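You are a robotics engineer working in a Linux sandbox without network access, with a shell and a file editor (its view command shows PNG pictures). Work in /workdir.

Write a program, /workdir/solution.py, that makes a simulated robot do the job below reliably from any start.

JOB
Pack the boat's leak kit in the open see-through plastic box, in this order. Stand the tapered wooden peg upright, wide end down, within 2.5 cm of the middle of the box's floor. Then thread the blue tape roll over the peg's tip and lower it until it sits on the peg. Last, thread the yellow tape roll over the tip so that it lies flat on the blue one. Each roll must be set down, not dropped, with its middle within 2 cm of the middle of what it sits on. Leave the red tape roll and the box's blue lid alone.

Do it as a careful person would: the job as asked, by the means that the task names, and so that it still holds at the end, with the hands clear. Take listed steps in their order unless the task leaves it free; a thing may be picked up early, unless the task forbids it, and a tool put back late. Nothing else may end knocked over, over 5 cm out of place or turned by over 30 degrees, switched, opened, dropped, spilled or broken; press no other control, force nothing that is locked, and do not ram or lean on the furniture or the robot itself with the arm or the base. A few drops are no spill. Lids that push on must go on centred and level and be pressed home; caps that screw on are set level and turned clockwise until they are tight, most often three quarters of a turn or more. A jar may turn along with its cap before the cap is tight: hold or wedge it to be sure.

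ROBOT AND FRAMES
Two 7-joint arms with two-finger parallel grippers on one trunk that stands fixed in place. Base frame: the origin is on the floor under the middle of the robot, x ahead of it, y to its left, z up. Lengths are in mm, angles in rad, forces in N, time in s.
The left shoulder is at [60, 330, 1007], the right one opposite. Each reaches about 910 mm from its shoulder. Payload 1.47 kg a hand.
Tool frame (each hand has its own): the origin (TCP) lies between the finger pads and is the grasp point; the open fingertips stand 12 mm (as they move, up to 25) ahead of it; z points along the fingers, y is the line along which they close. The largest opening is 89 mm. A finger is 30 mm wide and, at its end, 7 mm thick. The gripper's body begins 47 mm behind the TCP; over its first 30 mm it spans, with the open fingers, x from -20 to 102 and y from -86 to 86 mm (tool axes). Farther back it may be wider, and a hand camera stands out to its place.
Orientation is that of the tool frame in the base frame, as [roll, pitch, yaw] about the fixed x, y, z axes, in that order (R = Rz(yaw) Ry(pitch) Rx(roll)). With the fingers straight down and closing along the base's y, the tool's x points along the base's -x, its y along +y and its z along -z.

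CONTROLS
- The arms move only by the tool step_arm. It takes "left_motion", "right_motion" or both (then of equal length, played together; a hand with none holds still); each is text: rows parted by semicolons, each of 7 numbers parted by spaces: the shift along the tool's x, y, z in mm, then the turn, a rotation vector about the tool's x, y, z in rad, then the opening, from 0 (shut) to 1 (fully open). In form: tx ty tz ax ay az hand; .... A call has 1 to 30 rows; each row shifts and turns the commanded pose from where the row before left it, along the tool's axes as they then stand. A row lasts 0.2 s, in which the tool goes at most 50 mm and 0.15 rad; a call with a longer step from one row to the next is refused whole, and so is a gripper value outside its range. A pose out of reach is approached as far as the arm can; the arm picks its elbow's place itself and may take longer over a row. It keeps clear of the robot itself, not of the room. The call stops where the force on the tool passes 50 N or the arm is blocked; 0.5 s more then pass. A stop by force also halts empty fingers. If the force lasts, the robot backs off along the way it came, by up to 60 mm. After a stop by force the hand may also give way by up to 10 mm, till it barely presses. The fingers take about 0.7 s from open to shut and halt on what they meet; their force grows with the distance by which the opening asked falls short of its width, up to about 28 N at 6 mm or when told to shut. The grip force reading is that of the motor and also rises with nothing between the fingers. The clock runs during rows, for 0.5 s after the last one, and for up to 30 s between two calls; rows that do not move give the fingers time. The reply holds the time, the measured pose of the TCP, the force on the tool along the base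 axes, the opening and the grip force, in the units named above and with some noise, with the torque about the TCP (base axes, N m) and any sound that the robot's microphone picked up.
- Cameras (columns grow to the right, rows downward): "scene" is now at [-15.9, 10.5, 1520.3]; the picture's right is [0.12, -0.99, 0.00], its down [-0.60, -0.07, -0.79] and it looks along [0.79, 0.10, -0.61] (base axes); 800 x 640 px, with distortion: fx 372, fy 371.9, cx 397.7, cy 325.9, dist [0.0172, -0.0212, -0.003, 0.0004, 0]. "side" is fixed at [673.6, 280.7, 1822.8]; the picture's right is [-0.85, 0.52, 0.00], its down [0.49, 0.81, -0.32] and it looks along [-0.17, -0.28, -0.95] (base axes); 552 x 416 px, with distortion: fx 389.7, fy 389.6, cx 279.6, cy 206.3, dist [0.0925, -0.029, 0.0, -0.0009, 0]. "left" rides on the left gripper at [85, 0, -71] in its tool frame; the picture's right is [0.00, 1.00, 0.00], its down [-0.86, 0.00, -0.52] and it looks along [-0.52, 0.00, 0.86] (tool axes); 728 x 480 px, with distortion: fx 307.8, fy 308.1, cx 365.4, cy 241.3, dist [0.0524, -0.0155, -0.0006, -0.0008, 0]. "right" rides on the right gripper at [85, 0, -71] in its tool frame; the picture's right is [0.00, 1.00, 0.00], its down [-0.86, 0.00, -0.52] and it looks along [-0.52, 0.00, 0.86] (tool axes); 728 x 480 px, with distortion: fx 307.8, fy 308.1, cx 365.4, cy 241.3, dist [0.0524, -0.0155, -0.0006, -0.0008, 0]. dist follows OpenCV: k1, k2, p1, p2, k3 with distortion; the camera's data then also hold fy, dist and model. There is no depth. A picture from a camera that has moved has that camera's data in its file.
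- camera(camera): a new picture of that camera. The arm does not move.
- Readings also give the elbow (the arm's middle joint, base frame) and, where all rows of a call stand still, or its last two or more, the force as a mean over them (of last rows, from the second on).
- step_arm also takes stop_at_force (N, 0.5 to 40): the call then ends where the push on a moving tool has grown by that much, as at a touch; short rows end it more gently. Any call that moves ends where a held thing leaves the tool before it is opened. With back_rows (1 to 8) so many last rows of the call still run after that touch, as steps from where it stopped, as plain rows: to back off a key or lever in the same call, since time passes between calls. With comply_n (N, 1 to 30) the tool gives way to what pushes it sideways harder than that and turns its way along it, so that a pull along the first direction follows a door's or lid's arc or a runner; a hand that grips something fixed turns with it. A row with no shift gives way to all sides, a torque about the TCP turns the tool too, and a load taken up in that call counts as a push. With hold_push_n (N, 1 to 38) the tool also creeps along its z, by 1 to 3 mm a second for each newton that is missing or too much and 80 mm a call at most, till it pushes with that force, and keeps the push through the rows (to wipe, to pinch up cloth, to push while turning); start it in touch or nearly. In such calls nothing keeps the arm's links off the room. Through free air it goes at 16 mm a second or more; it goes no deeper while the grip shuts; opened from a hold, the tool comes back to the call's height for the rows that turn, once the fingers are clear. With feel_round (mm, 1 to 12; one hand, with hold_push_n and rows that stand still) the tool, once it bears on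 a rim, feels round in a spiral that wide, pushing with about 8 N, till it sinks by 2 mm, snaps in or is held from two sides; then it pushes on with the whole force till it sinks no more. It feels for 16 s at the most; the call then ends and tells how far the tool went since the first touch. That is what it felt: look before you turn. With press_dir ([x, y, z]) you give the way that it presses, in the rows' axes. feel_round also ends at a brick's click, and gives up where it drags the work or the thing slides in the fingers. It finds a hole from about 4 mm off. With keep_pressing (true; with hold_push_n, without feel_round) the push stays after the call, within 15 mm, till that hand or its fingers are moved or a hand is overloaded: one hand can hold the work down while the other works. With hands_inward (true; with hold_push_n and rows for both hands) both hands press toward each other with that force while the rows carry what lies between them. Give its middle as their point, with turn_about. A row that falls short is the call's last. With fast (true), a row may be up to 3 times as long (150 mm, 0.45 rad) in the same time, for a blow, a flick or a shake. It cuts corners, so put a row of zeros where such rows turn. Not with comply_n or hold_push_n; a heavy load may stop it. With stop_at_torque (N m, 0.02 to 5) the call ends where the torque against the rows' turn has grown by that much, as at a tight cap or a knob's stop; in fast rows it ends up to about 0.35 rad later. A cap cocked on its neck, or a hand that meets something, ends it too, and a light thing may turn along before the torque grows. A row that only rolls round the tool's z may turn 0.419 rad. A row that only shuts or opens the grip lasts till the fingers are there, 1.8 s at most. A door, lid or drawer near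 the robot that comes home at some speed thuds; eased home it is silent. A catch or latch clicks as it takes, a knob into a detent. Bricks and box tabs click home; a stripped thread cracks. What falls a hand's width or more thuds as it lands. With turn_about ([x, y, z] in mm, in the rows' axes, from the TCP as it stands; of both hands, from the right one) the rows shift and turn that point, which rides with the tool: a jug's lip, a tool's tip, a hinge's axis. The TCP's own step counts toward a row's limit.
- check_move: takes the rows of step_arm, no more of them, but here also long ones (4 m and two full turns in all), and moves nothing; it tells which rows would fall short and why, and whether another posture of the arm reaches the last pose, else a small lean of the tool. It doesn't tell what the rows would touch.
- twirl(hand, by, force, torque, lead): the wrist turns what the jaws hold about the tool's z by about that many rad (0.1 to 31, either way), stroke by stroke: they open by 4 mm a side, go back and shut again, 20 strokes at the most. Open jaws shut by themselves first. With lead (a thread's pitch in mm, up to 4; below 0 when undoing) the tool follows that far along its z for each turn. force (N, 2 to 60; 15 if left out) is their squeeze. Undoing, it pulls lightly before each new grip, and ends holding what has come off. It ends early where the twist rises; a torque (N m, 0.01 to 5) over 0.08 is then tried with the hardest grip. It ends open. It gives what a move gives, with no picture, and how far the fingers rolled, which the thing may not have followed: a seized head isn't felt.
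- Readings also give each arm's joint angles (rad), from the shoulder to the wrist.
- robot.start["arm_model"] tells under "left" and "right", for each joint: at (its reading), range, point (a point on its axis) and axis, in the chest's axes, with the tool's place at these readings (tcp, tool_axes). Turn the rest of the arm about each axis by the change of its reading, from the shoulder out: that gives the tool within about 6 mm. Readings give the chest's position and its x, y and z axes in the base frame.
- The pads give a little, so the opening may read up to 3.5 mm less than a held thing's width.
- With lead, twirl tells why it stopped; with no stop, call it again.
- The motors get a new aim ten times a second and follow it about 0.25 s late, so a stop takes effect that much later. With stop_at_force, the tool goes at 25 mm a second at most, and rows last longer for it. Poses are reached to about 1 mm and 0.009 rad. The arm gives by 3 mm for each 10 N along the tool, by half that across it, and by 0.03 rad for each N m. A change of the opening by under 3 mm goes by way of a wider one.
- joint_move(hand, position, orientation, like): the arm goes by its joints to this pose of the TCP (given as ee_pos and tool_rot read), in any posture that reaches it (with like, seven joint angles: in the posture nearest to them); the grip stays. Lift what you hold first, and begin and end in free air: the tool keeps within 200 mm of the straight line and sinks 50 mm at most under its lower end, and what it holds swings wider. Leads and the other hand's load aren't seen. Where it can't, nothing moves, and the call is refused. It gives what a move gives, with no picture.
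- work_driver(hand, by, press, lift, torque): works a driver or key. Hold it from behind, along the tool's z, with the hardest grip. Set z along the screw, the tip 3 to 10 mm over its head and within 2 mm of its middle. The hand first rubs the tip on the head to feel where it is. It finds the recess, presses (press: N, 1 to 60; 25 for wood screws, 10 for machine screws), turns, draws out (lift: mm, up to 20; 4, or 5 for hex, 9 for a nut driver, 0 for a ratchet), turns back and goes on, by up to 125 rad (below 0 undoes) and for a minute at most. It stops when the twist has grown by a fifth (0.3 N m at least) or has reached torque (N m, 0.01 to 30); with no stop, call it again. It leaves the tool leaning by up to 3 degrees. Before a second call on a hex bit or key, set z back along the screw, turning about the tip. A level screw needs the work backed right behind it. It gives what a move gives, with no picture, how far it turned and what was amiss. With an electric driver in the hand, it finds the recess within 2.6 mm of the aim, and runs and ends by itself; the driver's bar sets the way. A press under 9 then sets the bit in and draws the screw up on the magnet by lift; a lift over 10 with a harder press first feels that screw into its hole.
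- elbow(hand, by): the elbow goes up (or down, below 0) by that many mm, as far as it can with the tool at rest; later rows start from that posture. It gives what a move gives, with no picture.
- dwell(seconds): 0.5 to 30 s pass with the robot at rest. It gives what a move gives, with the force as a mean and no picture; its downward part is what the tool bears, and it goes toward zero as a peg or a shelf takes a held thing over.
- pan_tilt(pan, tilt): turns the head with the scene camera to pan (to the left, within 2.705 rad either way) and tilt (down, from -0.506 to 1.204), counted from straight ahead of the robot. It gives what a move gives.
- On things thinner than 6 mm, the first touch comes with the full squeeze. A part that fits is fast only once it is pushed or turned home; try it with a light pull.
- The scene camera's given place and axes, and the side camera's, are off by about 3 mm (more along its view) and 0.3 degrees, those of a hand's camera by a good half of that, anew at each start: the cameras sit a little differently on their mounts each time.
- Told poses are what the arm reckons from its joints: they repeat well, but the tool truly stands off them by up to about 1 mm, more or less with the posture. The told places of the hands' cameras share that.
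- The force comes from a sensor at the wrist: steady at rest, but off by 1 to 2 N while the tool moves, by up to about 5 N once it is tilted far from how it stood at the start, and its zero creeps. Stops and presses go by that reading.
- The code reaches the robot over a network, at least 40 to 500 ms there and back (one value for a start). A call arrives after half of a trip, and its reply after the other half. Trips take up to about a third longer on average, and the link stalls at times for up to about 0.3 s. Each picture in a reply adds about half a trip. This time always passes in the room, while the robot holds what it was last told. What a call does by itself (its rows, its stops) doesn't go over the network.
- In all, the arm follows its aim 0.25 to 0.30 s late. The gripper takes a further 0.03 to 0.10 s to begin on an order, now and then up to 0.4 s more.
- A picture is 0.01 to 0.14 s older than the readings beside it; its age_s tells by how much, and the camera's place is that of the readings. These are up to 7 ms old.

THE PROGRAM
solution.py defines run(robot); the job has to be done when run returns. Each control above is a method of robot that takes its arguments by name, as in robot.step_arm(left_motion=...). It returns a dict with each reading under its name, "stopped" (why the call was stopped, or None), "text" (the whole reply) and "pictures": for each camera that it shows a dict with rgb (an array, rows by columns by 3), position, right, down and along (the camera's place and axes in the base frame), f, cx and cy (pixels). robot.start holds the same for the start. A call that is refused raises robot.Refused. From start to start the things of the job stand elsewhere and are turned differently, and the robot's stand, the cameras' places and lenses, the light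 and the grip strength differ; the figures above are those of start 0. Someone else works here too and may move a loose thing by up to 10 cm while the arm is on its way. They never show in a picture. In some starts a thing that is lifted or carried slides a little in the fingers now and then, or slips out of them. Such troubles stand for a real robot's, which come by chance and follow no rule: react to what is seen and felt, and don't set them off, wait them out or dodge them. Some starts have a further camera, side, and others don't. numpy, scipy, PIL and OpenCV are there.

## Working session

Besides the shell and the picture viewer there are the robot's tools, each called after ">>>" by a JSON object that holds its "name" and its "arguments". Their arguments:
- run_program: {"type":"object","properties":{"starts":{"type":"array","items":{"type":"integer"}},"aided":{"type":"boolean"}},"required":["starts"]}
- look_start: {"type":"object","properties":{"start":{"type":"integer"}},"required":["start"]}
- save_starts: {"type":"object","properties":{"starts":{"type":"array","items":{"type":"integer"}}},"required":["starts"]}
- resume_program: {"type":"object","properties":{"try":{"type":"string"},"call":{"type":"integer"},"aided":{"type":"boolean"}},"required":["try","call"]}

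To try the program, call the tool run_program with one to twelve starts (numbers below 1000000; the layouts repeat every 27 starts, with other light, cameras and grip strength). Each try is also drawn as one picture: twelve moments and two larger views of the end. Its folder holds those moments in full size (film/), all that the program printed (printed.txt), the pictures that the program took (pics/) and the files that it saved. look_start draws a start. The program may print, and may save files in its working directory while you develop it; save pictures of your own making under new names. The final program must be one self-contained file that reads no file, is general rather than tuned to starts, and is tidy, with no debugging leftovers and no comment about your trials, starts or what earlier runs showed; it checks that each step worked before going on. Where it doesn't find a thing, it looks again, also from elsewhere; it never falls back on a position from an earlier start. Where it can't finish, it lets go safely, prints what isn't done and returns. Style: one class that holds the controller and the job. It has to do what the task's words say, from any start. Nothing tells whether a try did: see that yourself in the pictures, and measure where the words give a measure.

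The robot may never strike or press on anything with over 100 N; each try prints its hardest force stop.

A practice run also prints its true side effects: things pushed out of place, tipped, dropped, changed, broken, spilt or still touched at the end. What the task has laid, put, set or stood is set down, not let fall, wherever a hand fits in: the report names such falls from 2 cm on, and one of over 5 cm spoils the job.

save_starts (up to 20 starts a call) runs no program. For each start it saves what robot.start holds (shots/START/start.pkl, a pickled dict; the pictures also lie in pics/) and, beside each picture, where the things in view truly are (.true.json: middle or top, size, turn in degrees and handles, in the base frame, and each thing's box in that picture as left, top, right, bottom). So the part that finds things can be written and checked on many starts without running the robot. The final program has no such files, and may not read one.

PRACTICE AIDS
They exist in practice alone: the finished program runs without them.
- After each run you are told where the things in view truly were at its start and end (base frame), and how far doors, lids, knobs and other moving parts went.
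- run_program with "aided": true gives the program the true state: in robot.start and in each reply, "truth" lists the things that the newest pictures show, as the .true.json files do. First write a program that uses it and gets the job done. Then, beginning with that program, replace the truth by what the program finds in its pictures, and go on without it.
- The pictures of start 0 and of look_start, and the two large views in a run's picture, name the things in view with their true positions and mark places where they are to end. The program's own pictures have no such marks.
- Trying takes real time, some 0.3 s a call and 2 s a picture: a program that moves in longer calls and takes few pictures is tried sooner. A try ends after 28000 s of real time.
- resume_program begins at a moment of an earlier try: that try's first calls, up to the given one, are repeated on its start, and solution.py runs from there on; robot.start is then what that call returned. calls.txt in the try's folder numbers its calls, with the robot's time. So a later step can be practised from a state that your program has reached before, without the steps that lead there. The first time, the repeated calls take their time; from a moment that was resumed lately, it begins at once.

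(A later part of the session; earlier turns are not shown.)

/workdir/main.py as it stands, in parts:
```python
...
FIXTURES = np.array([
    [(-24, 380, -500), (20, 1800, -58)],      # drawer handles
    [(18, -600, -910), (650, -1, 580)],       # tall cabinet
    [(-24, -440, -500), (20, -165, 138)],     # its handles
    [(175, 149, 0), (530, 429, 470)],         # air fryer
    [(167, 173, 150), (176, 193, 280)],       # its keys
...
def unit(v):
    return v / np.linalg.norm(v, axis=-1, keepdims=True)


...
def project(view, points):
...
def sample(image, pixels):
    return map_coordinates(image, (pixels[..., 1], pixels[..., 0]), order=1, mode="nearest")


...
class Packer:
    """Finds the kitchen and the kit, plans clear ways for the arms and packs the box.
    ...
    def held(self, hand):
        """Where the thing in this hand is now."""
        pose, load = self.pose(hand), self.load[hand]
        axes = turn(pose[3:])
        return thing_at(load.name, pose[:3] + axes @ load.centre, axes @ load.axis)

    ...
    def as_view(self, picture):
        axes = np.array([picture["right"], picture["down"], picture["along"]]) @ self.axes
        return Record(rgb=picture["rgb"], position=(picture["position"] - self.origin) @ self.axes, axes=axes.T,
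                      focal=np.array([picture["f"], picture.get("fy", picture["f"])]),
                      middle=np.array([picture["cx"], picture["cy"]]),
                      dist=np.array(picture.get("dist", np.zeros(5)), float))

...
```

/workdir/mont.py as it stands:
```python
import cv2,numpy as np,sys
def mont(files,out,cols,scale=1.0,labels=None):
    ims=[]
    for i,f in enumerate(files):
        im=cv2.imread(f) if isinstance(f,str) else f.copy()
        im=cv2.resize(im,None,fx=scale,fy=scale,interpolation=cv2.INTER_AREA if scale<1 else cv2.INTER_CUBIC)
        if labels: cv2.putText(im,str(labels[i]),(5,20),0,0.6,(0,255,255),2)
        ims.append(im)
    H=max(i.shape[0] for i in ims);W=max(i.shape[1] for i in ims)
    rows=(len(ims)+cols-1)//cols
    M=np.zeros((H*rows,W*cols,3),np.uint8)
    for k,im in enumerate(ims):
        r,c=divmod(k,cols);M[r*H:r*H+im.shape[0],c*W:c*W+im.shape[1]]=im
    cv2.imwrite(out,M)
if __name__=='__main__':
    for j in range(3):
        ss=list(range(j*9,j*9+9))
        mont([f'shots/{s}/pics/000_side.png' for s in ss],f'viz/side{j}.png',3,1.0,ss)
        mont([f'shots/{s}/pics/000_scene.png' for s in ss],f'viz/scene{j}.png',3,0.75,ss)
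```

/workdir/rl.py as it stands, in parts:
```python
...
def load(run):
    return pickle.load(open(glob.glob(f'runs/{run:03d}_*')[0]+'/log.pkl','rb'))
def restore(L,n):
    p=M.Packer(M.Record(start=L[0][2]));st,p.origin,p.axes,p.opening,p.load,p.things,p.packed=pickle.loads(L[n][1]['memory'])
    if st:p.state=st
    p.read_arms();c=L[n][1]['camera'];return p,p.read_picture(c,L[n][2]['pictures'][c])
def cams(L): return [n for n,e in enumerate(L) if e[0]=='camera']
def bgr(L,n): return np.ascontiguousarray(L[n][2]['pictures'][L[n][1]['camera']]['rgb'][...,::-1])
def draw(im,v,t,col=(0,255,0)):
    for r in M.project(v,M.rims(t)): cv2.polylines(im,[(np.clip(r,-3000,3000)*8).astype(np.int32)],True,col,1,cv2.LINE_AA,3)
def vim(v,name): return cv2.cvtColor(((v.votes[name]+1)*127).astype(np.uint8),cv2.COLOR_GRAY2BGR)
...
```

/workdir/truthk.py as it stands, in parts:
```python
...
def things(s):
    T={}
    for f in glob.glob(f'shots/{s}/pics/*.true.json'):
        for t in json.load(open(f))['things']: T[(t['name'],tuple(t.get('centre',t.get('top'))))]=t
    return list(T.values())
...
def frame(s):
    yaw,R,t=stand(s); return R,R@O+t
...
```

```bash
cd /workdir; grep -v -e 'lid)' -e 'red)' -e '^route' -e None.*0.0s.$ runs/006_start7/printed.txt | cut -c1-150 | head -150; grep Trying runs/006_start7/printed.txt | uniq -c
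```

```text
match_kitchen(<>, <>) -> True [ 566.84 -341.93  910.  ] 0.0010 [2.8s]
  #1 t9 l 28r [-191.7  616.6  225.9] [-10.   0.   0.] F[0.0, 0.0, 0.0] op88.8 g0.0   
  #2 t16 r 28r [-192.4   68.3  225.8] [10. -0.  0.] F[0.2, 0.1, 0.0] op88.8 g0.1   
  #4 camera scene
detect(<>, box) -> <box [ 63.3 111.9  34. ] [ 0.21 -0.98  0.  ] m0.90 p0.98>  [0.1s]
detect(<>, peg) -> <peg [ 72.3 341.   37.5] [0. 0. 1.] m0.84 p1.03>  [0.1s]
detect(<>, blue) -> <blue [ 73.9 430.4   9. ] [0. 0. 1.] m0.90 p0.98>  [0.0s]
detect(<>, yellow) -> <yellow [110.4 510.1   9. ] [0. 0. 1.] m0.82 p0.93>  [0.0s]
  #5 t20 r 10r [-90.  109.6 210.2] [ 6. 52. -0.] F[1.7, -1.1, -0.1] op88.8 g0.0   
  #6 camera right
match_kitchen(<>, [[0. 0. 0.]]) -> True [ 568.42 -351.92  910.  ] 0.0080 [0.1s]
detect(<>, box) -> <box [ 62.5 111.3  34. ] [-0.2   0.98  0.  ] m0.94 p0.98>  [0.1s]
detect(<>, peg) -> <peg [ 70.1 342.1  37.5] [0. 0. 1.] m0.90 p1.01>  [0.3s]
detect(<>, blue) -> <blue [ 71.7 432.8   9. ] [0. 0. 1.] m0.81 p0.86>  [0.0s]
detect(<>, yellow) -> <yellow [108.  513.5   9. ] [0. 0. 1.] m0.74 p0.81>  [0.1s]
plan(peg) -> <plan right [ 63.24 342.19  61.68   0.     0.7   -0.  ] None>  [1.6s]
  #7 t26 r 8r [ 18.6 342.5 116.4] [-0. 40. -0.] F[1.4, -0.6, -0.2] op52.0 g0.1   
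  #8 camera right
detect(<>, box) -> <box [ 68.5 111.3  34. ] [ 0.3  -0.95  0.  ] m0.28 p0.98>  [0.1s]
detect(<>, peg) -> <peg [109.2 289.9  37.5] [0. 0. 1.] m0.94 p1.03>  [0.3s]
detect(<>, blue) -> <blue [ 72.1 431.1   9. ] [0. 0. 1.] m0.88 p0.91>  [0.0s]
detect(<>, yellow) -> <yellow [108.8 511.3   9. ] [0. 0. 1.] m0.77 p0.82>  [0.1s]
plan(peg) -> <plan right [104.81 284.65  61.68   0.87   0.7   -0.  ] None>  [1.4s]
  #9 t31 r 9r [ 76.3 250.2 114.6] [50. 40. -0.] F[1.1, -0.9, -1.1] op52.0 g0.1   
  #10 camera right
detect(<>, peg) -> <peg [122.8 272.   37.5] [0. 0. 1.] m0.93 p1.00>  [0.4s]
detect(<>, blue) -> <blue [ 70.5 432.3   9. ] [0. 0. 1.] m0.85 p0.88>  [0.0s]
detect(<>, yellow) -> <yellow [106.6 512.5   9. ] [0. 0. 1.] m0.61 p0.82>  [0.1s]
  #11 t34 r 2r [ 92.8 237.  119.7] [50. 35.  0.] F[0.5, -0.3, -0.6] op52.0 g0.1   
  #12 camera right
detect(<>, peg) -> <peg [122.2 271.7  37.5] [0. 0. 1.] m0.93 p0.98>  [0.4s]
detect(<>, blue) -> <blue [ 70.8 431.1   9. ] [0. 0. 1.] m0.83 p0.86>  [0.0s]
detect(<>, yellow) -> <yellow [106.5 510.8   9. ] [0. 0. 1.] m0.42 p0.94>  [0.1s]
  #13 t37 r 4r [100.  244.2 102.8] [50. 35.  0.] F[1.0, -0.5, -0.5] op52.0 g0.0 6.0  
  #14 t40 r 13r [116.8 267.4  62.3] [50. 35.  0.] F[0.9, -0.8, -0.9] op52.0 g0.0 6.0  
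  #15 camera right
  #16 t42 r 3r [116.8 267.2  62.8] [50. 35.  0.] F[1.0, -0.8, -0.5] op29.2 g25.7   
  #17 t44 r 3r [117.8 267.3  82.3] [50. 35.  0.] F[0.4, -0.7, -1.1] op29.2 g26.2   
  #18 camera scene
detect(<>, box) -> <box [ 62.  121.5  34. ] [-0.23  0.97  0.  ] m0.83 p0.99>  [0.2s]
placing(right, <peg [ 64.3 111.4  41.5] [0. 0. 1.] m0.00 p0.00>, 91.0) -> [ 57.73 111.94  66.8    0.17   0.61   0.  ]  [0.0s]
  #19 t49 r 16r [ 57.9 112.1 162.6] [10. 35. -0.] F[1.3, -0.3, -0.3] op29.2 g26.2   
  #20 camera right
detect(<>, box) -> <box [ 62.1 110.6  34. ] [ 0.21 -0.98  0.  ] m0.40 p0.78>  [0.1s]
placing(right, <peg [ 62.  110.8  41.5] [0. 0. 1.] m0.00 p0.00>, 91.0) -> [ 55.17 109.8   66.69   0.17   0.63   0.01]  [0.0s]
  #21 t51 r 2r [ 54.8 110.1 157.9] [10. 36.  0.] F[1.0, -0.4, -0.1] op29.2 g25.7   
  #22 camera right
  #23 t53 r 3r [ 55.5 110.1 151.5] [10. 36.  0.] F[1.1, -0.6, -0.2] op29.2 g25.9 3.5  
  #24 t60 r 30r [ 55.  110.6  76.6] [10. 37.  0.] F[1.0, -0.3, 0.2] op29.2 g26.3 3.5  
  #25 t61 r 2r [ 55.2 109.6  73.2] [10. 36.  0.] F[0.7, -0.4, -0.3] op29.2 g26.3 3.5  
  #26 t64 r 24r [ 54.7 109.9  66.9] [10. 36.  0.] F[1.0, -0.4, 0.8] op29.2 g26.3 3.5 stopped in row 12 (right hand): the force on the tool changed by 
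lower(right, [ 55.02 110.14  66.37   0.17   0.63   0.  ]) -> 0.5255534323188442  [0.0s]
  #28 t67 r 3r [ 54.7 109.9  66.9] [10. 36.  0.] F[1.1, -0.5, 0.2] op52.0 g0.2   
  #29 t69 r 9r [ 53.6 109.7 158. ] [10. 36.  0.] F[1.0, -0.1, 0.0] op52.0 g0.1   
  #30 camera right
detect(<>, box) -> <box [ 62.1 110.3  34. ] [-0.2   0.98  0.  ] m0.53 p0.89>  [0.1s]
inspect(peg, <>) -> None <peg [ 62.5 111.1  41.5] [0. 0. 1.] m0.76 p0.80> [0.1s]
plan(blue) -> <plan right [ 66.71 428.77  29.24   0.52   0.61  -0.  ] None>  [1.7s]
  #31 t74 r 9r [ 33.1 408.1  86.5] [30. 35. -0.] F[1.2, -0.2, -0.4] op70.0 g0.1   
  #32 camera right
detect(<>, blue) -> <blue [ 71.9 430.6   9. ] [0. 0. 1.] m0.93 p0.96>  [0.0s]
detect(<>, yellow) -> <yellow [108.7 510.3   9. ] [0. 0. 1.] m0.88 p0.90>  [0.0s]
  #33 t77 r 4r [ 42.9 414.5  70.4] [30. 35.  0.] F[1.2, -0.7, -0.1] op70.0 g0.0 6.0  
  #34 t80 r 13r [ 67.7 429.   28.4] [30. 35.  0.] F[1.0, -0.5, -0.3] op70.0 g0.0 6.0  
  #35 camera right
  #36 t82 r 3r [ 68.  428.7  28.6] [30. 35.  0.] F[1.1, -0.5, -0.2] op52.8 g26.1   
  #37 t84 r 4r [ 67.5 428.9  49.6] [30. 35. -0.] F[1.3, -0.4, -0.3] op52.8 g25.6   
  #38 camera scene
detect(<>, box) -> <box [22616.  12499.1    34. ] [0.06 1.   0.  ] m0.26 p1.13>  [0.2s]
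placing(right, <blue [ 62.5 111.1  41.5] [0. 0. 1.] m0.00 p0.00>, 62.49999999999999) -> [ 58.7  110.96  61.1    0.17   0.61   0.01]  [0.0s]
  #39 t90 r 19r [ 16.4 102.6 128.2] [10. 35.  1.] F[1.1, -0.1, -0.2] op52.8 g25.6   
  #40 camera right
detect(<>, box) -> <box [56.2 99.3 34. ] [-0.25  0.97  0.  ] m0.49 p0.78>  [0.1s]
see_stack(<>) -> True <peg [ 57.1 101.7  41.5] [0. 0. 1.] m0.76 p0.80> [0.0s]
placing(right, <blue [ 57.1 101.7  41.5] [0. 0. 1.] m0.00 p0.00>, 62.49999999999999) -> [ 52.04 101.42  63.68  -0.01   0.69   0.02]  [0.0s]
  #41 t92 r 4r [ 52.4 101.9 125.5] [-1. 40.  1.] F[1.2, -0.5, -0.6] op52.8 g25.4   
  #42 camera right
  #43 t94 r 5r [ 46.8 101.6 123.5] [ 1. 54. -2.] F[1.8, -1.4, -0.8] op52.8 g25.7   
  #44 camera right
  #45 t96 r 3r [ 48.  103.  116.3] [ 1. 54. -1.] F[1.6, -1.1, -1.0] op52.8 g25.6 3.5  
  #46 t100 r 20r [ 47.2 102.7  82.6] [-0. 54. -0.] F[1.6, -0.8, -0.5] op52.8 g25.4 3.5 stopped in row 16 (right hand): the force on the tool changed b
lower(right, [ 46.97 102.65  60.28   0.01   0.93  -0.01]) -> 22.41635808441388  [0.0s]
  #48 t103 r 6r [ 46.9 103.6 123.2] [-0. 54. -0.] F[1.5, -0.9, -0.7] op52.8 g25.4   
Trying again: the blue caught 22 mm above its place
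  #49 camera right
placing(right, <blue [ 60. 400.   9.] [0. 0. 1.] m0.00 p0.00>, 20.0) -> [ 50.39 397.17  27.99   0.34   0.93   0.01]  [0.0s]
  #50 t109 r 17r [ 49.5 396.8  54.8] [20. 53.  0.] F[1.2, -0.8, -1.2] op52.8 g25.8   
  #51 camera right
  #52 t111 r 4r [ 54.2 398.3  48.8] [18. 39.  2.] F[1.0, -0.7, -0.6] op52.8 g26.1   
  #53 t113 r 6r [ 54.7 397.6  36. ] [18. 39.  2.] F[1.0, -0.4, -0.7] op52.8 g25.9 3.5  
  #54 t116 r 25r [ 54.4 397.6  29.8] [18. 39.  2.] F[1.0, -0.5, 0.0] op52.8 g25.5 3.5 stopped in row 13 (right hand): the force on the tool changed by
lower(right, [ 54.41 398.28  28.76   0.32   0.68   0.04]) -> 1.1442242139885472  [0.0s]
  #56 t119 r 3r [ 54.6 397.8  29.9] [18. 39.  2.] F[1.0, -0.7, -0.5] op69.5 g0.0   
  #57 t120 r 2r [ 54.5 397.7  34. ] [18. 39.  2.] F[1.1, -0.3, -0.4] op69.5 g0.1   
  #58 t122 r 6r [ 13.5 381.3  82.7] [18. 39.  3.] F[1.2, -0.6, -0.5] op69.5 g0.0   
  #59 t125 r 12r [-192.8   68.8  226.5] [10.  0. -0.] F[-0.2, 0.5, 0.2] op69.5 g0.1   
plan(blue) -> <plan right [ 55.64 396.83  30.24   0.51   0.7    0.  ] None>  [2.2s]
  #60 t130 r 11r [ 14.6 376.2  83.9] [30. 40.  0.] F[0.9, -0.5, -0.5] op69.5 g0.0   
  #61 camera right
detect(<>, blue) -> <blue [ 60.6 399.    9. ] [0. 0. 1.] m0.95 p0.97>  [0.0s]
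detect(<>, yellow) -> <yellow [109.1 510.8   9. ] [0. 0. 1.] m0.86 p0.90>  [0.0s]
  #62 t133 r 5r [ 28.7 379.4  68.5] [30. 40.  0.] F[0.8, -0.7, -0.7] op69.5 g0.1 6.0  
  #63 t137 r 13r [ 56.1 396.4  30.8] [29. 40.  1.] F[1.0, -0.7, -0.1] op69.5 g0.0 6.0  
  #64 camera right
  #65 t139 r 3r [ 55.8 396.3  30.7] [29. 40.  1.] F[0.7, -0.7, -0.4] op50.0 g25.8   
  #66 t140 r 3r [ 55.6 397.1  50.1] [30. 40.  0.] F[1.1, -0.6, -1.2] op50.0 g25.7   
  #67 camera scene
placing(right, <blue [ 57.1 101.7  41.5] [0. 0. 1.] m0.00 p0.00>, 62.49999999999999) -> [ 52.68 100.88  62.05   0.17   0.7    0.01]  [0.0s]
  #68 t147 r 21r [ -0.4  91.5 130.1] [ 9. 40.  0.] F[0.7, -0.4, -0.6] op50.0 g26.1   
  #69 camera right
detect(<>, box) -> <box [57.  99.1 34. ] [-0.24  0.97  0.  ] m0.59 p0.86>  [0.1s]
see_stack(<>) -> True <peg [ 63.  102.8  41.5] [0. 0. 1.] m0.76 p0.80> [0.0s]
placing(right, <blue [ 63.  102.8  41.5] [0. 0. 1.] m0.00 p0.00>, 62.49999999999999) -> [ 53.67 103.87  63.27   0.05   0.93  -0.06]  [0.0s]
  #70 t150 r 8r [ 54.3 103.6 124.8] [ 3. 53. -3.] F[1.4, -0.8, -0.4] op50.0 g26.1   
  #71 camera right
  #72 t152 r 2r [ 53.7 103.9 119.7] [ 1. 53. -1.] F[1.6, -1.0, -0.6] op50.0 g25.4 3.5  
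  #73 t156 r 20r [ 54.6 103.1  77.7] [ 1. 54. -1.] F[1.2, -0.6, 0.4] op50.0 g26.2 3.5 stopped in row 19 (right hand): the force on the tool changed by
lower(right, [ 53.91 103.98  62.76   0.02   0.93  -0.02]) -> 14.942243576749433  [0.0s]
  #75 t160 r 6r [ 54.4 103.5 125.2] [ 1. 54. -1.] F[1.6, -0.9, -0.6] op50.0 g26.0   
Trying again: the blue caught 15 mm above its place
  #76 camera right
placing(right, <blue [ 60. 400.   9.] [0. 0. 1.] m0.00 p0.00>, 20.0) -> [ 51.16 397.65  30.32   0.35   0.94  -0.01]  [0.0s]
  #77 t165 r 18r [ 51.1 398.1  59.1] [21. 54. -0.] F[0.9, -0.9, -0.5] op50.0 g25.8   
  #78 camera right
  #79 t167 r 2r [ 51.5 397.3  48.9] [19. 52.  1.] F[1.1, -1.3, -1.4] op50.0 g26.6   
  #80 t169 r 5r [ 52.1 397.2  37.9] [19. 53.  1.] F[1.4, -0.9, -1.0] op50.0 g26.3 3.5  
  #81 t172 r 25r [ 52.4 397.3  34.5] [19. 52.  1.] F[1.4, -0.6, 0.3] op50.0 g26.0 3.5 stopped in row 10 (right hand): the force on the tool changed by
lower(right, [ 52.27 397.4   30.33   0.34   0.91   0.02]) -> 4.170995764575618  [0.0s]
  #83 t174 r 3r [ 52.4 397.3  34.5] [19. 52.  1.] F[1.2, -0.7, -0.4] op70.0 g0.2   
  #84 t176 r 2r [ 52.6 396.8  38.8] [19. 52.  1.] F[1.3, -0.4, -0.7] op70.0 g0.0   
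  #85 t178 r 6r [  0.7 378.   73.1] [19. 52.  1.] F[1.8, -0.3, -0.7] op70.0 g0.1   
  #86 t181 r 11r [-191.7   67.8  227. ] [10.  0.  0.] F[-0.1, 0.2, 0.3] op70.0 g0.0   
plan(blue) -> <plan right [ 56.59 397.94  33.31   0.51   0.53  -0.  ] None>  [1.9s]
  #87 t186 r 12r [ 26.  380.7  90.8] [29. 30. -0.] F[1.0, -0.5, -0.3] op70.0 g0.1   
  #88 camera right
detect(<>, blue) -> <blue [ 59.2 399.6   9. ] [0. 0. 1.] m0.90 p0.92>  [0.0s]
detect(<>, yellow) -> <yellow [108.6 511.    9. ] [0. 0. 1.] m0.82 p0.85>  [0.0s]
  #89 t189 r 5r [ 33.9 385.1  72.8] [30. 30.  0.] F[0.6, -0.4, 0.0] op70.0 g0.0 6.0  
  #90 t192 r 13r [ 56.  396.9  29.3] [30. 30.  0.] F[0.6, -0.4, -0.2] op70.0 g0.0 6.0  
  #91 camera right
  #92 t194 r 3r [ 56.  397.1  29.7] [30. 30.  0.] F[0.5, -0.6, -0.3] op52.8 g25.5   
  #93 t195 r 3r [ 55.5 398.4  48.4] [30. 30. -0.] F[0.6, -0.5, -0.4] op52.8 g25.4   
  #94 camera scene
placing(right, <blue [ 63.  102.8  41.5] [0. 0. 1.] m0.00 p0.00>, 62.49999999999999) -> [ 59.43 102.58  62.2   -0.     0.52   0.01]  [0.0s]
  #95 t201 r 19r [ 26.1 101.7 129.3] [-0. 30.  1.] F[0.7, -0.4, -0.2] op52.8 g25.7   
  #96 camera right
detect(<>, box) -> <box [57.2 99.4 34. ] [-0.25  0.97  0.  ] m0.49 p0.77>  [0.1s]
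see_stack(<>) -> True <peg [ 69.  103.3  41.5] [0. 0. 1.] m0.76 p0.80> [0.0s]
placing(right, <blue [ 69.  103.3  41.5] [0. 0. 1.] m0.00 p0.00>, 62.49999999999999) -> [ 62.84 103.12  64.75  -0.     0.67   0.01]  [0.0s]
  #97 t203 r 3r [ 62.4 103.6 127.1] [-0. 39.  0.] F[1.0, -0.7, -0.2] op52.8 g25.9   
      1 Trying again: the blue caught 22 mm above its place
      1 Trying again: the blue caught 15 mm above its place
      1 Trying again: the blue caught 49 mm above its place
      1 Trying again: the blue is not seen in its place
     11 Trying again: no hand has room to take the blue to the box
```

```bash
cd /workdir && sed -n '/#30 /,/#49 /p' runs/006_start7/printed.txt | grep -e route -e hold | cut -c1-330; python - <<'EOF'
from rl import *
L=load(6);ims=[]
for n,name in((35,'blue'),(40,'blue'),(42,'blue'),(44,'blue')):
    p,v=restore(L,n);im=bgr(L,n);draw(im,v,p.held('right') if p.load['right'] else p.things['blue']);draw(im,v,p.things['box']);ims+=[im,vim(v,name)]
mont(ims,'viz/a.png',2)
for n in cams(L): print(n,[(t['centre'],t['yaw'],t['tilt']) for t in L[n][2]['truth'] if t['name'] in('food box','softwood bung') or t['name'].startswith('ins') and t['yaw']not in(-90,9)])
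EOF
```

```text
route(right, [ 31.93 408.69  86.58   0.52   0.61  -0.  ]) -> [array([ 31.93, 408.69,  86.58,   0.52,   0.61,  -0.  ])]  [0.0s]
hold(right, <blue [ 71.5 430.2   9. ] [0. 0. 1.] m0.76 p0.80>) -> None <blue [ 71.5 430.2   9. ] [ 0. -0.  1.] m0.00 p0.00><blue [-8.1  0.6 18.2] [ 0.57 -0.01 -0.82] m0.00 p0.00> [0.0s]
route(right, [ 16.73 103.72 128.6    0.17   0.61   0.01]) -> [[ 54.81 347.6   85.94   0.44   0.61  -0.  ] [ 63.07 232.92  89.1    0.35   0.61  -0.  ] [ 42.48 162.37 119.16   0.39   0.61   0.  ] [ 16.73 103.72 128.6    0.17   0.61   0.01]]  [0.8s]
hold(right, <blue [ 19.5 103.3 105.7] [0.08 0.02 1.  ] m0.55 p0.61>) -> None <blue [ 19.5 103.3 105.7] [0.08 0.02 1.  ] m0.00 p0.00><blue [-10.2   0.1  20.4] [ 0.64 -0.02 -0.77] m0.00 p0.00> [0.0s]
route(right, [ 52.04 101.42 126.18  -0.01   0.69   0.02]) -> [array([ 52.04, 101.42, 126.18,  -0.01,   0.69,   0.02])]  [0.0s]
hold(right, <blue [ 57.3 102.1 104.4] [ 0.25 -0.03  0.97] m0.56 p0.64>) -> None <blue [ 57.3 102.1 104.4] [ 0.25 -0.03  0.97] m0.00 p0.00><blue [-9.7  0.2 19.3] [ 0.81  0.02 -0.58] m0.00 p0.00> [0.0s]
hold(right, <blue [ 57.2 100.4 104.9] [-0.01  0.01  1.  ] m0.65 p0.66>) -> None <blue [ 57.2 100.4 104.9] [-0.01  0.01  1.  ] m0.00 p0.00><blue [-9.1  0.9 19.3] [ 0.8   0.   -0.59] m0.00 p0.00> [0.0s]
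4 [([636.0, -10.0, 947.0], 56.0, 0), ([637.0, 80.0, 919.0], 64.0, 0), ([630.0, -240.0, 944.0], 102.0, 0)]
6 [([636.0, -10.0, 947.0], 56.0, 0), ([637.0, 80.0, 919.0], 64.0, 0), ([630.0, -240.0, 944.0], 102.0, 0)]
8 [([685.0, -73.0, 947.0], 59.0, 0), ([637.0, 80.0, 919.0], 64.0, 0), ([630.0, -240.0, 944.0], 102.0, 0)]
10 [([689.0, -79.0, 947.0], 59.0, 0), ([637.0, 80.0, 919.0], 64.0, 0), ([630.0, -240.0, 944.0], 102.0, 0)]
12 [([689.0, -79.0, 947.0], 59.0, 0), ([637.0, 80.0, 919.0], 64.0, 0), ([630.0, -240.0, 944.0], 102.0, 0)]
15 [([689.0, -79.0, 947.0], 59.0, 0), ([637.0, 80.0, 919.0], 64.0, 0), ([630.0, -240.0, 944.0], 102.0, 0)]
18 [([689.0, -78.0, 967.0], 59.0, 0), ([637.0, 80.0, 919.0], 64.0, 0), ([630.0, -240.0, 944.0], 102.0, 0)]
20 [([633.0, -238.0, 1047.0], 19.0, 0), ([637.0, 80.0, 919.0], 64.0, 0), ([630.0, -240.0, 944.0], 102.0, 0)]
22 [([630.0, -240.0, 1043.0], 18.0, 1), ([637.0, 80.0, 919.0], 64.0, 0), ([630.0, -240.0, 944.0], 102.0, 0)]
30 [([630.0, -240.0, 951.0], 19.0, 0), ([637.0, 80.0, 919.0], 64.0, 0), ([630.0, -240.0, 944.0], 102.0, 0)]
32 [([630.0, -240.0, 951.0], 19.0, 0), ([637.0, 80.0, 919.0], 64.0, 0), ([630.0, -240.0, 944.0], 102.0, 0)]
35 [([630.0, -240.0, 951.0], 19.0, 0), ([637.0, 80.0, 919.0], 64.0, 0), ([630.0, -240.0, 944.0], 102.0, 0)]
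38 [([630.0, -240.0, 951.0], 19.0, 0), ([637.0, 80.0, 940.0], 64.0, 1), ([630.0, -240.0, 944.0], 102.0, 0)]
40 [([625.0, -249.0, 951.0], 22.0, 0), ([589.0, -247.0, 1018.0], 44.0, 0), ([625.0, -252.0, 944.0], 105.0, 0)]
42 [([625.0, -249.0, 951.0], 22.0, 0), ([627.0, -249.0, 1017.0], 34.0, 5), ([625.0, -252.0, 944.0], 105.0, 0)]
44 [([625.0, -249.0, 951.0], 22.0, 0), ([626.0, -250.0, 1016.0], 35.0, 19), ([625.0, -252.0, 944.0], 105.0, 0)]
49 [([630.0, -248.0, 951.0], 19.0, 0), ([625.0, -248.0, 1016.0], 35.0, 18), ([625.0, -252.0, 944.0], 105.0, 0)]
51 [([630.0, -248.0, 951.0], 19.0, 0), ([625.0, 49.0, 948.0], 55.0, 17), ([625.0, -252.0, 944.0], 105.0, 0)]
61 [([630.0, -248.0, 951.0], 19.0, 0), ([625.0, 48.0, 919.0], 53.0, 0), ([625.0, -252.0, 944.0], 105.0, 0)]
64 [([630.0, -248.0, 951.0], 19.0, 0), ([625.0, 48.0, 919.0], 53.0, 0), ([625.0, -252.0, 944.0], 105.0, 0)]
67 [([630.0, -248.0, 951.0], 19.0, 0), ([626.0, 48.0, 938.0], 52.0, 1), ([625.0, -252.0, 944.0], 105.0, 0)]
69 [([630.0, -248.0, 951.0], 19.0, 0), ([573.0, -259.0, 1018.0], 32.0, 0), ([625.0, -252.0, 944.0], 105.0, 0)]
71 [([630.0, -248.0, 951.0], 19.0, 0), ([632.0, -248.0, 1015.0], 23.0, 13), ([625.0, -252.0, 944.0], 105.0, 0)]
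76 [([636.0, -248.0, 951.0], 23.0, 0), ([632.0, -248.0, 1015.0], 23.0, 13), ([625.0, -252.0, 944.0], 105.0, 0)]
78 [([636.0, -248.0, 951.0], 23.0, 0), ([625.0, 50.0, 949.0], 43.0, 14), ([625.0, -252.0, 944.0], 105.0, 0)]
88 [([636.0, -248.0, 951.0], 23.0, 0), ([625.0, 49.0, 919.0], 43.0, 0), ([625.0, -252.0, 944.0], 105.0, 0)]
91 [([636.0, -248.0, 951.0], 23.0, 0), ([625.0, 49.0, 919.0], 43.0, 0), ([625.0, -252.0, 944.0], 105.0, 0)]
94 [([636.0, -248.0, 951.0], 23.0, 0), ([625.0, 49.0, 938.0], 43.0, 1), ([625.0, -252.0, 944.0], 105.0, 0)]
96 [([636.0, -248.0, 951.0], 23.0, 0), ([598.0, -249.0, 1019.0], 13.0, 0), ([625.0, -252.0, 944.0], 105.0, 0)]
98 [([636.0, -248.0, 951.0], 23.0, 0), ([638.0, -248.0, 1018.0], 13.0, 9), ([625.0, -252.0, 944.0], 105.0, 0)]
100 [([636.0, -248.0, 951.0], 23.0, 0), ([639.0, -248.0, 1017.0], 14.0, 25), ([625.0, -252.0, 944.0], 105.0, 0)]
105 [([636.0, -248.0, 951.0], 23.0, 0), ([637.0, -247.0, 1016.0], 14.0, 20), ([625.0, -252.0, 944.0], 105.0, 0)]
107 [([636.0, -248.0, 951.0], 23.0, 0), ([625.0, 50.0, 949.0], 34.0, 20), ([625.0, -252.0, 944.0], 105.0, 0)]
117 [([636.0, -248.0, 951.0], 23.0, 0), ([622.0, 49.0, 919.0], 35.0, 0), ([625.0, -252.0, 944.0], 105.0, 0)]
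119 [([636.0, -248.0, 951.0], 23.0, 0), ([622.0, 49.0, 919.0], 35.0, 0), ([625.0, -252.0, 944.0], 105.0, 0)]
122 [([636.0, -248.0, 951.0], 23.0, 0), ([622.0, 49.0, 919.0], 35.0, 0), ([625.0, -252.0, 944.0], 105.0, 0)]
125 [([636.0, -248.0, 951.0], 23.0, 0), ([623.0, 49.0, 938.0], 35.0, 1), ([625.0, -252.0, 944.0], 105.0, 0)]
127 [([636.0, -248.0, 951.0], 23.0, 0), ([593.0, -246.0, 1020.0], 5.0, 0), ([625.0, -252.0, 944.0], 105.0, 0)]
129 [([636.0, -248.0, 951.0], 23.0, 0), ([637.0, -248.0, 1016.0], 15.0, 4), ([625.0, -252.0, 944.0], 105.0, 0)]
131 [([636.0, -248.0, 951.0], 23.0, 0), ([637.0, -248.0, 1015.0], 15.0, 19), ([625.0, -252.0, 944.0], 105.0, 0)]
137 [([654.0, -246.0, 951.0], 35.0, 0), ([653.0, -247.0, 962.0], 14.0, 6), ([625.0, -252.0, 944.0], 105.0, 0)]
140 [([654.0, -246.0, 951.0], 35.0, 0), ([653.0, -247.0, 962.0], 14.0, 6), ([625.0, -252.0, 944.0], 105.0, 0)]
```

View /workdir/viz/a.png

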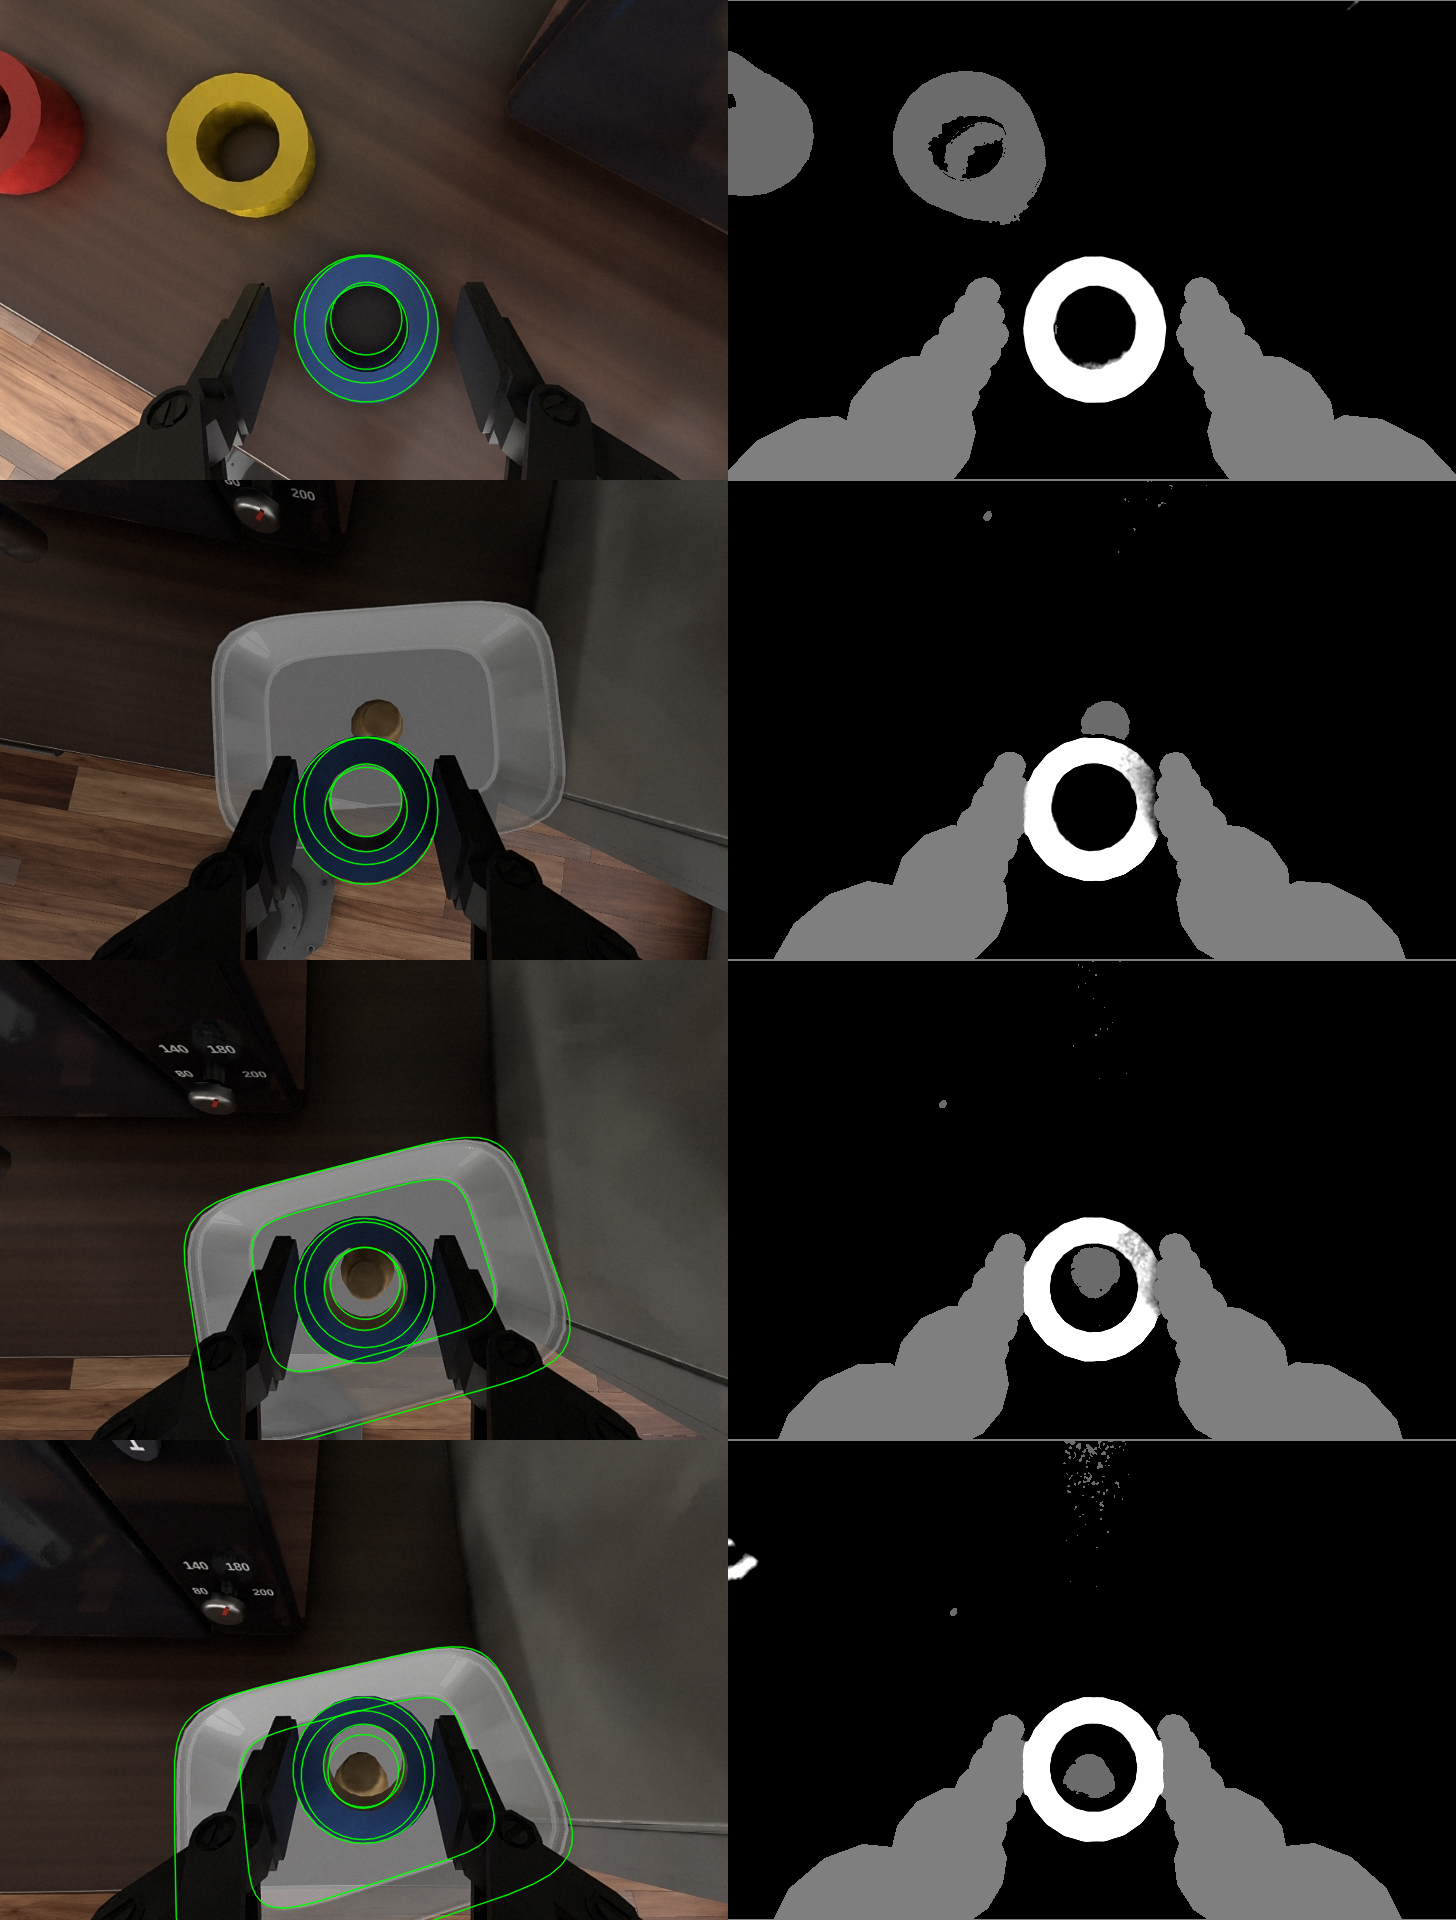

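```bash
cd /workdir && python - <<'EOF'
from rl import *
from truthk import *
L=load(6);ims=[]
p,v=restore(L,6);p.axes,p.origin=frame(7);v=p.as_view(L[6][2]['pictures']['right'])
im=cv2.resize(bgr(L,6),None,fx=2,fy=2,interpolation=cv2.INTER_CUBIC)
for a,b,c in M.EDGES:
    for q in M.project(v,np.linspace(a,b,8)):cv2.circle(im,tuple(np.clip(q*2+.5,-999,3000).round().astype(int)),2,(0,255,0),-1)
for B in M.FIXTURES[:9]:
    for i in range(8):
        for k in range(3):
            if not i>>k&1:
                c=lambda i:np.array([B[i>>j&1,j] for j in range(3)])
                P=np.linspace(c(i),c(i|1<<k),30);P=P[(P-v.position)@v.axes[:,2]>40]
                if len(P):cv2.polylines(im,[(M.project(v,P)*2).astype(np.int32)],False,(0,0,255),1)
cv2.imwrite('viz/a.png',im)
EOF
```

```text
(no output)
```

View /workdir/viz/a.png

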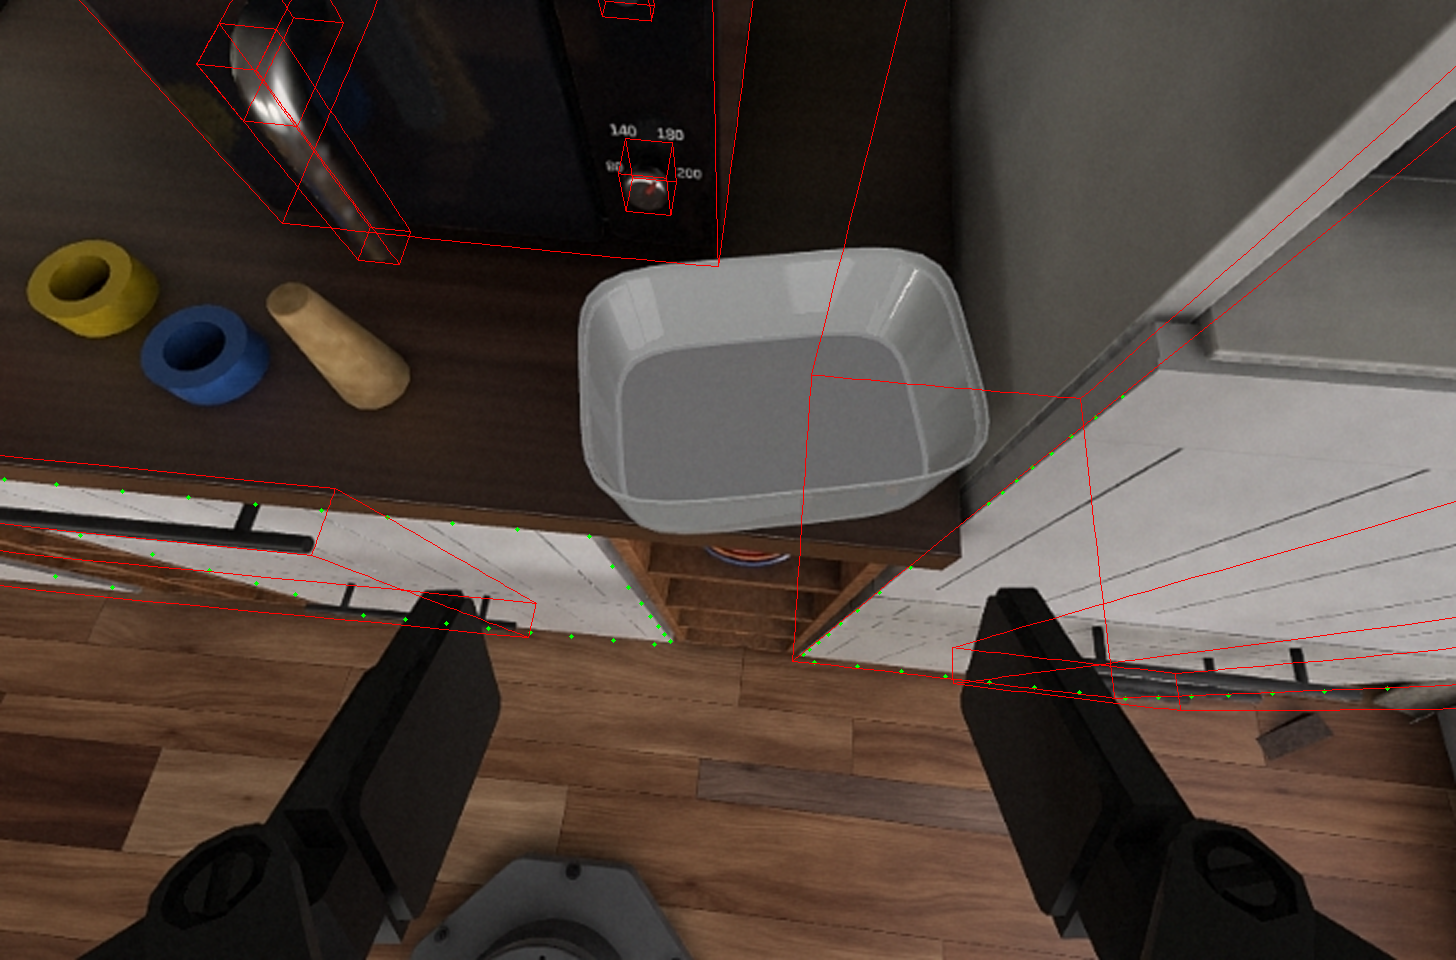

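```bash
cd /workdir && cat > t_edge.py <<'EOF'
from rl import *
from truthk import *
E=np.array([[(19,228,-260),(19,228,-110),(0,1,0)],[(20,-3.5,-260),(20,-3.5,-110),(0,-1,0)],[(21,-4,30),(21,-4,130),(0,-1,0)],[(0,0,-25),(0,0,-3),(0,-1,0)],[(2,0,0),(14,0,0),(0,-1,0)],[(-1.7,220,-31),(-1.7,380,-31),(-1,0,0)]],float)
def offs(pic,s):
    p=M.Packer(M.Record(start=None));p.axes,p.origin=frame(s);v=p.as_view(pic);im=cv2.GaussianBlur(v.rgb[...,2].astype(np.float32),(0,0),.8);out=[]
    for a,b,c in E:
        d=np.arange(-8,8.1,.25);P=np.linspace(a,b,12)[None]+d[:,None,None]*c
        px=M.project(v,P);n=M.unit(M.project(v,P+c)-px)*1.2
        k=(M.sample(im,px+n)-M.sample(im,px-n)).mean(1);out.append(f'{d[k.argmax()]*c.sum():5.1f}({k.max():3.0f})')
    print(s,*out)
if __name__=='__main__':
    offs(load(6)[6][2]['pictures']['right'],7);offs(load(3)[9][1]['pictures']['right'],0)
    for d in sorted(glob.glob('runs/*'))[4:]:
        try:L=pickle.load(open(d+'/log.pkl','rb'));offs(L[6][2]['pictures']['right'],int(d.split('start')[1]))
        except Exception as e:pass
EOF
python t_edge.py
```

```text
7  -1.0( 40)   1.5( 59)  -0.5( 49)  -0.2( 71)  -0.5( 88)   0.8(100)
0  -0.2( 66)   0.8(103)  -0.8( 60)  -0.2(121)  -0.8( 85)   2.8(118)
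```

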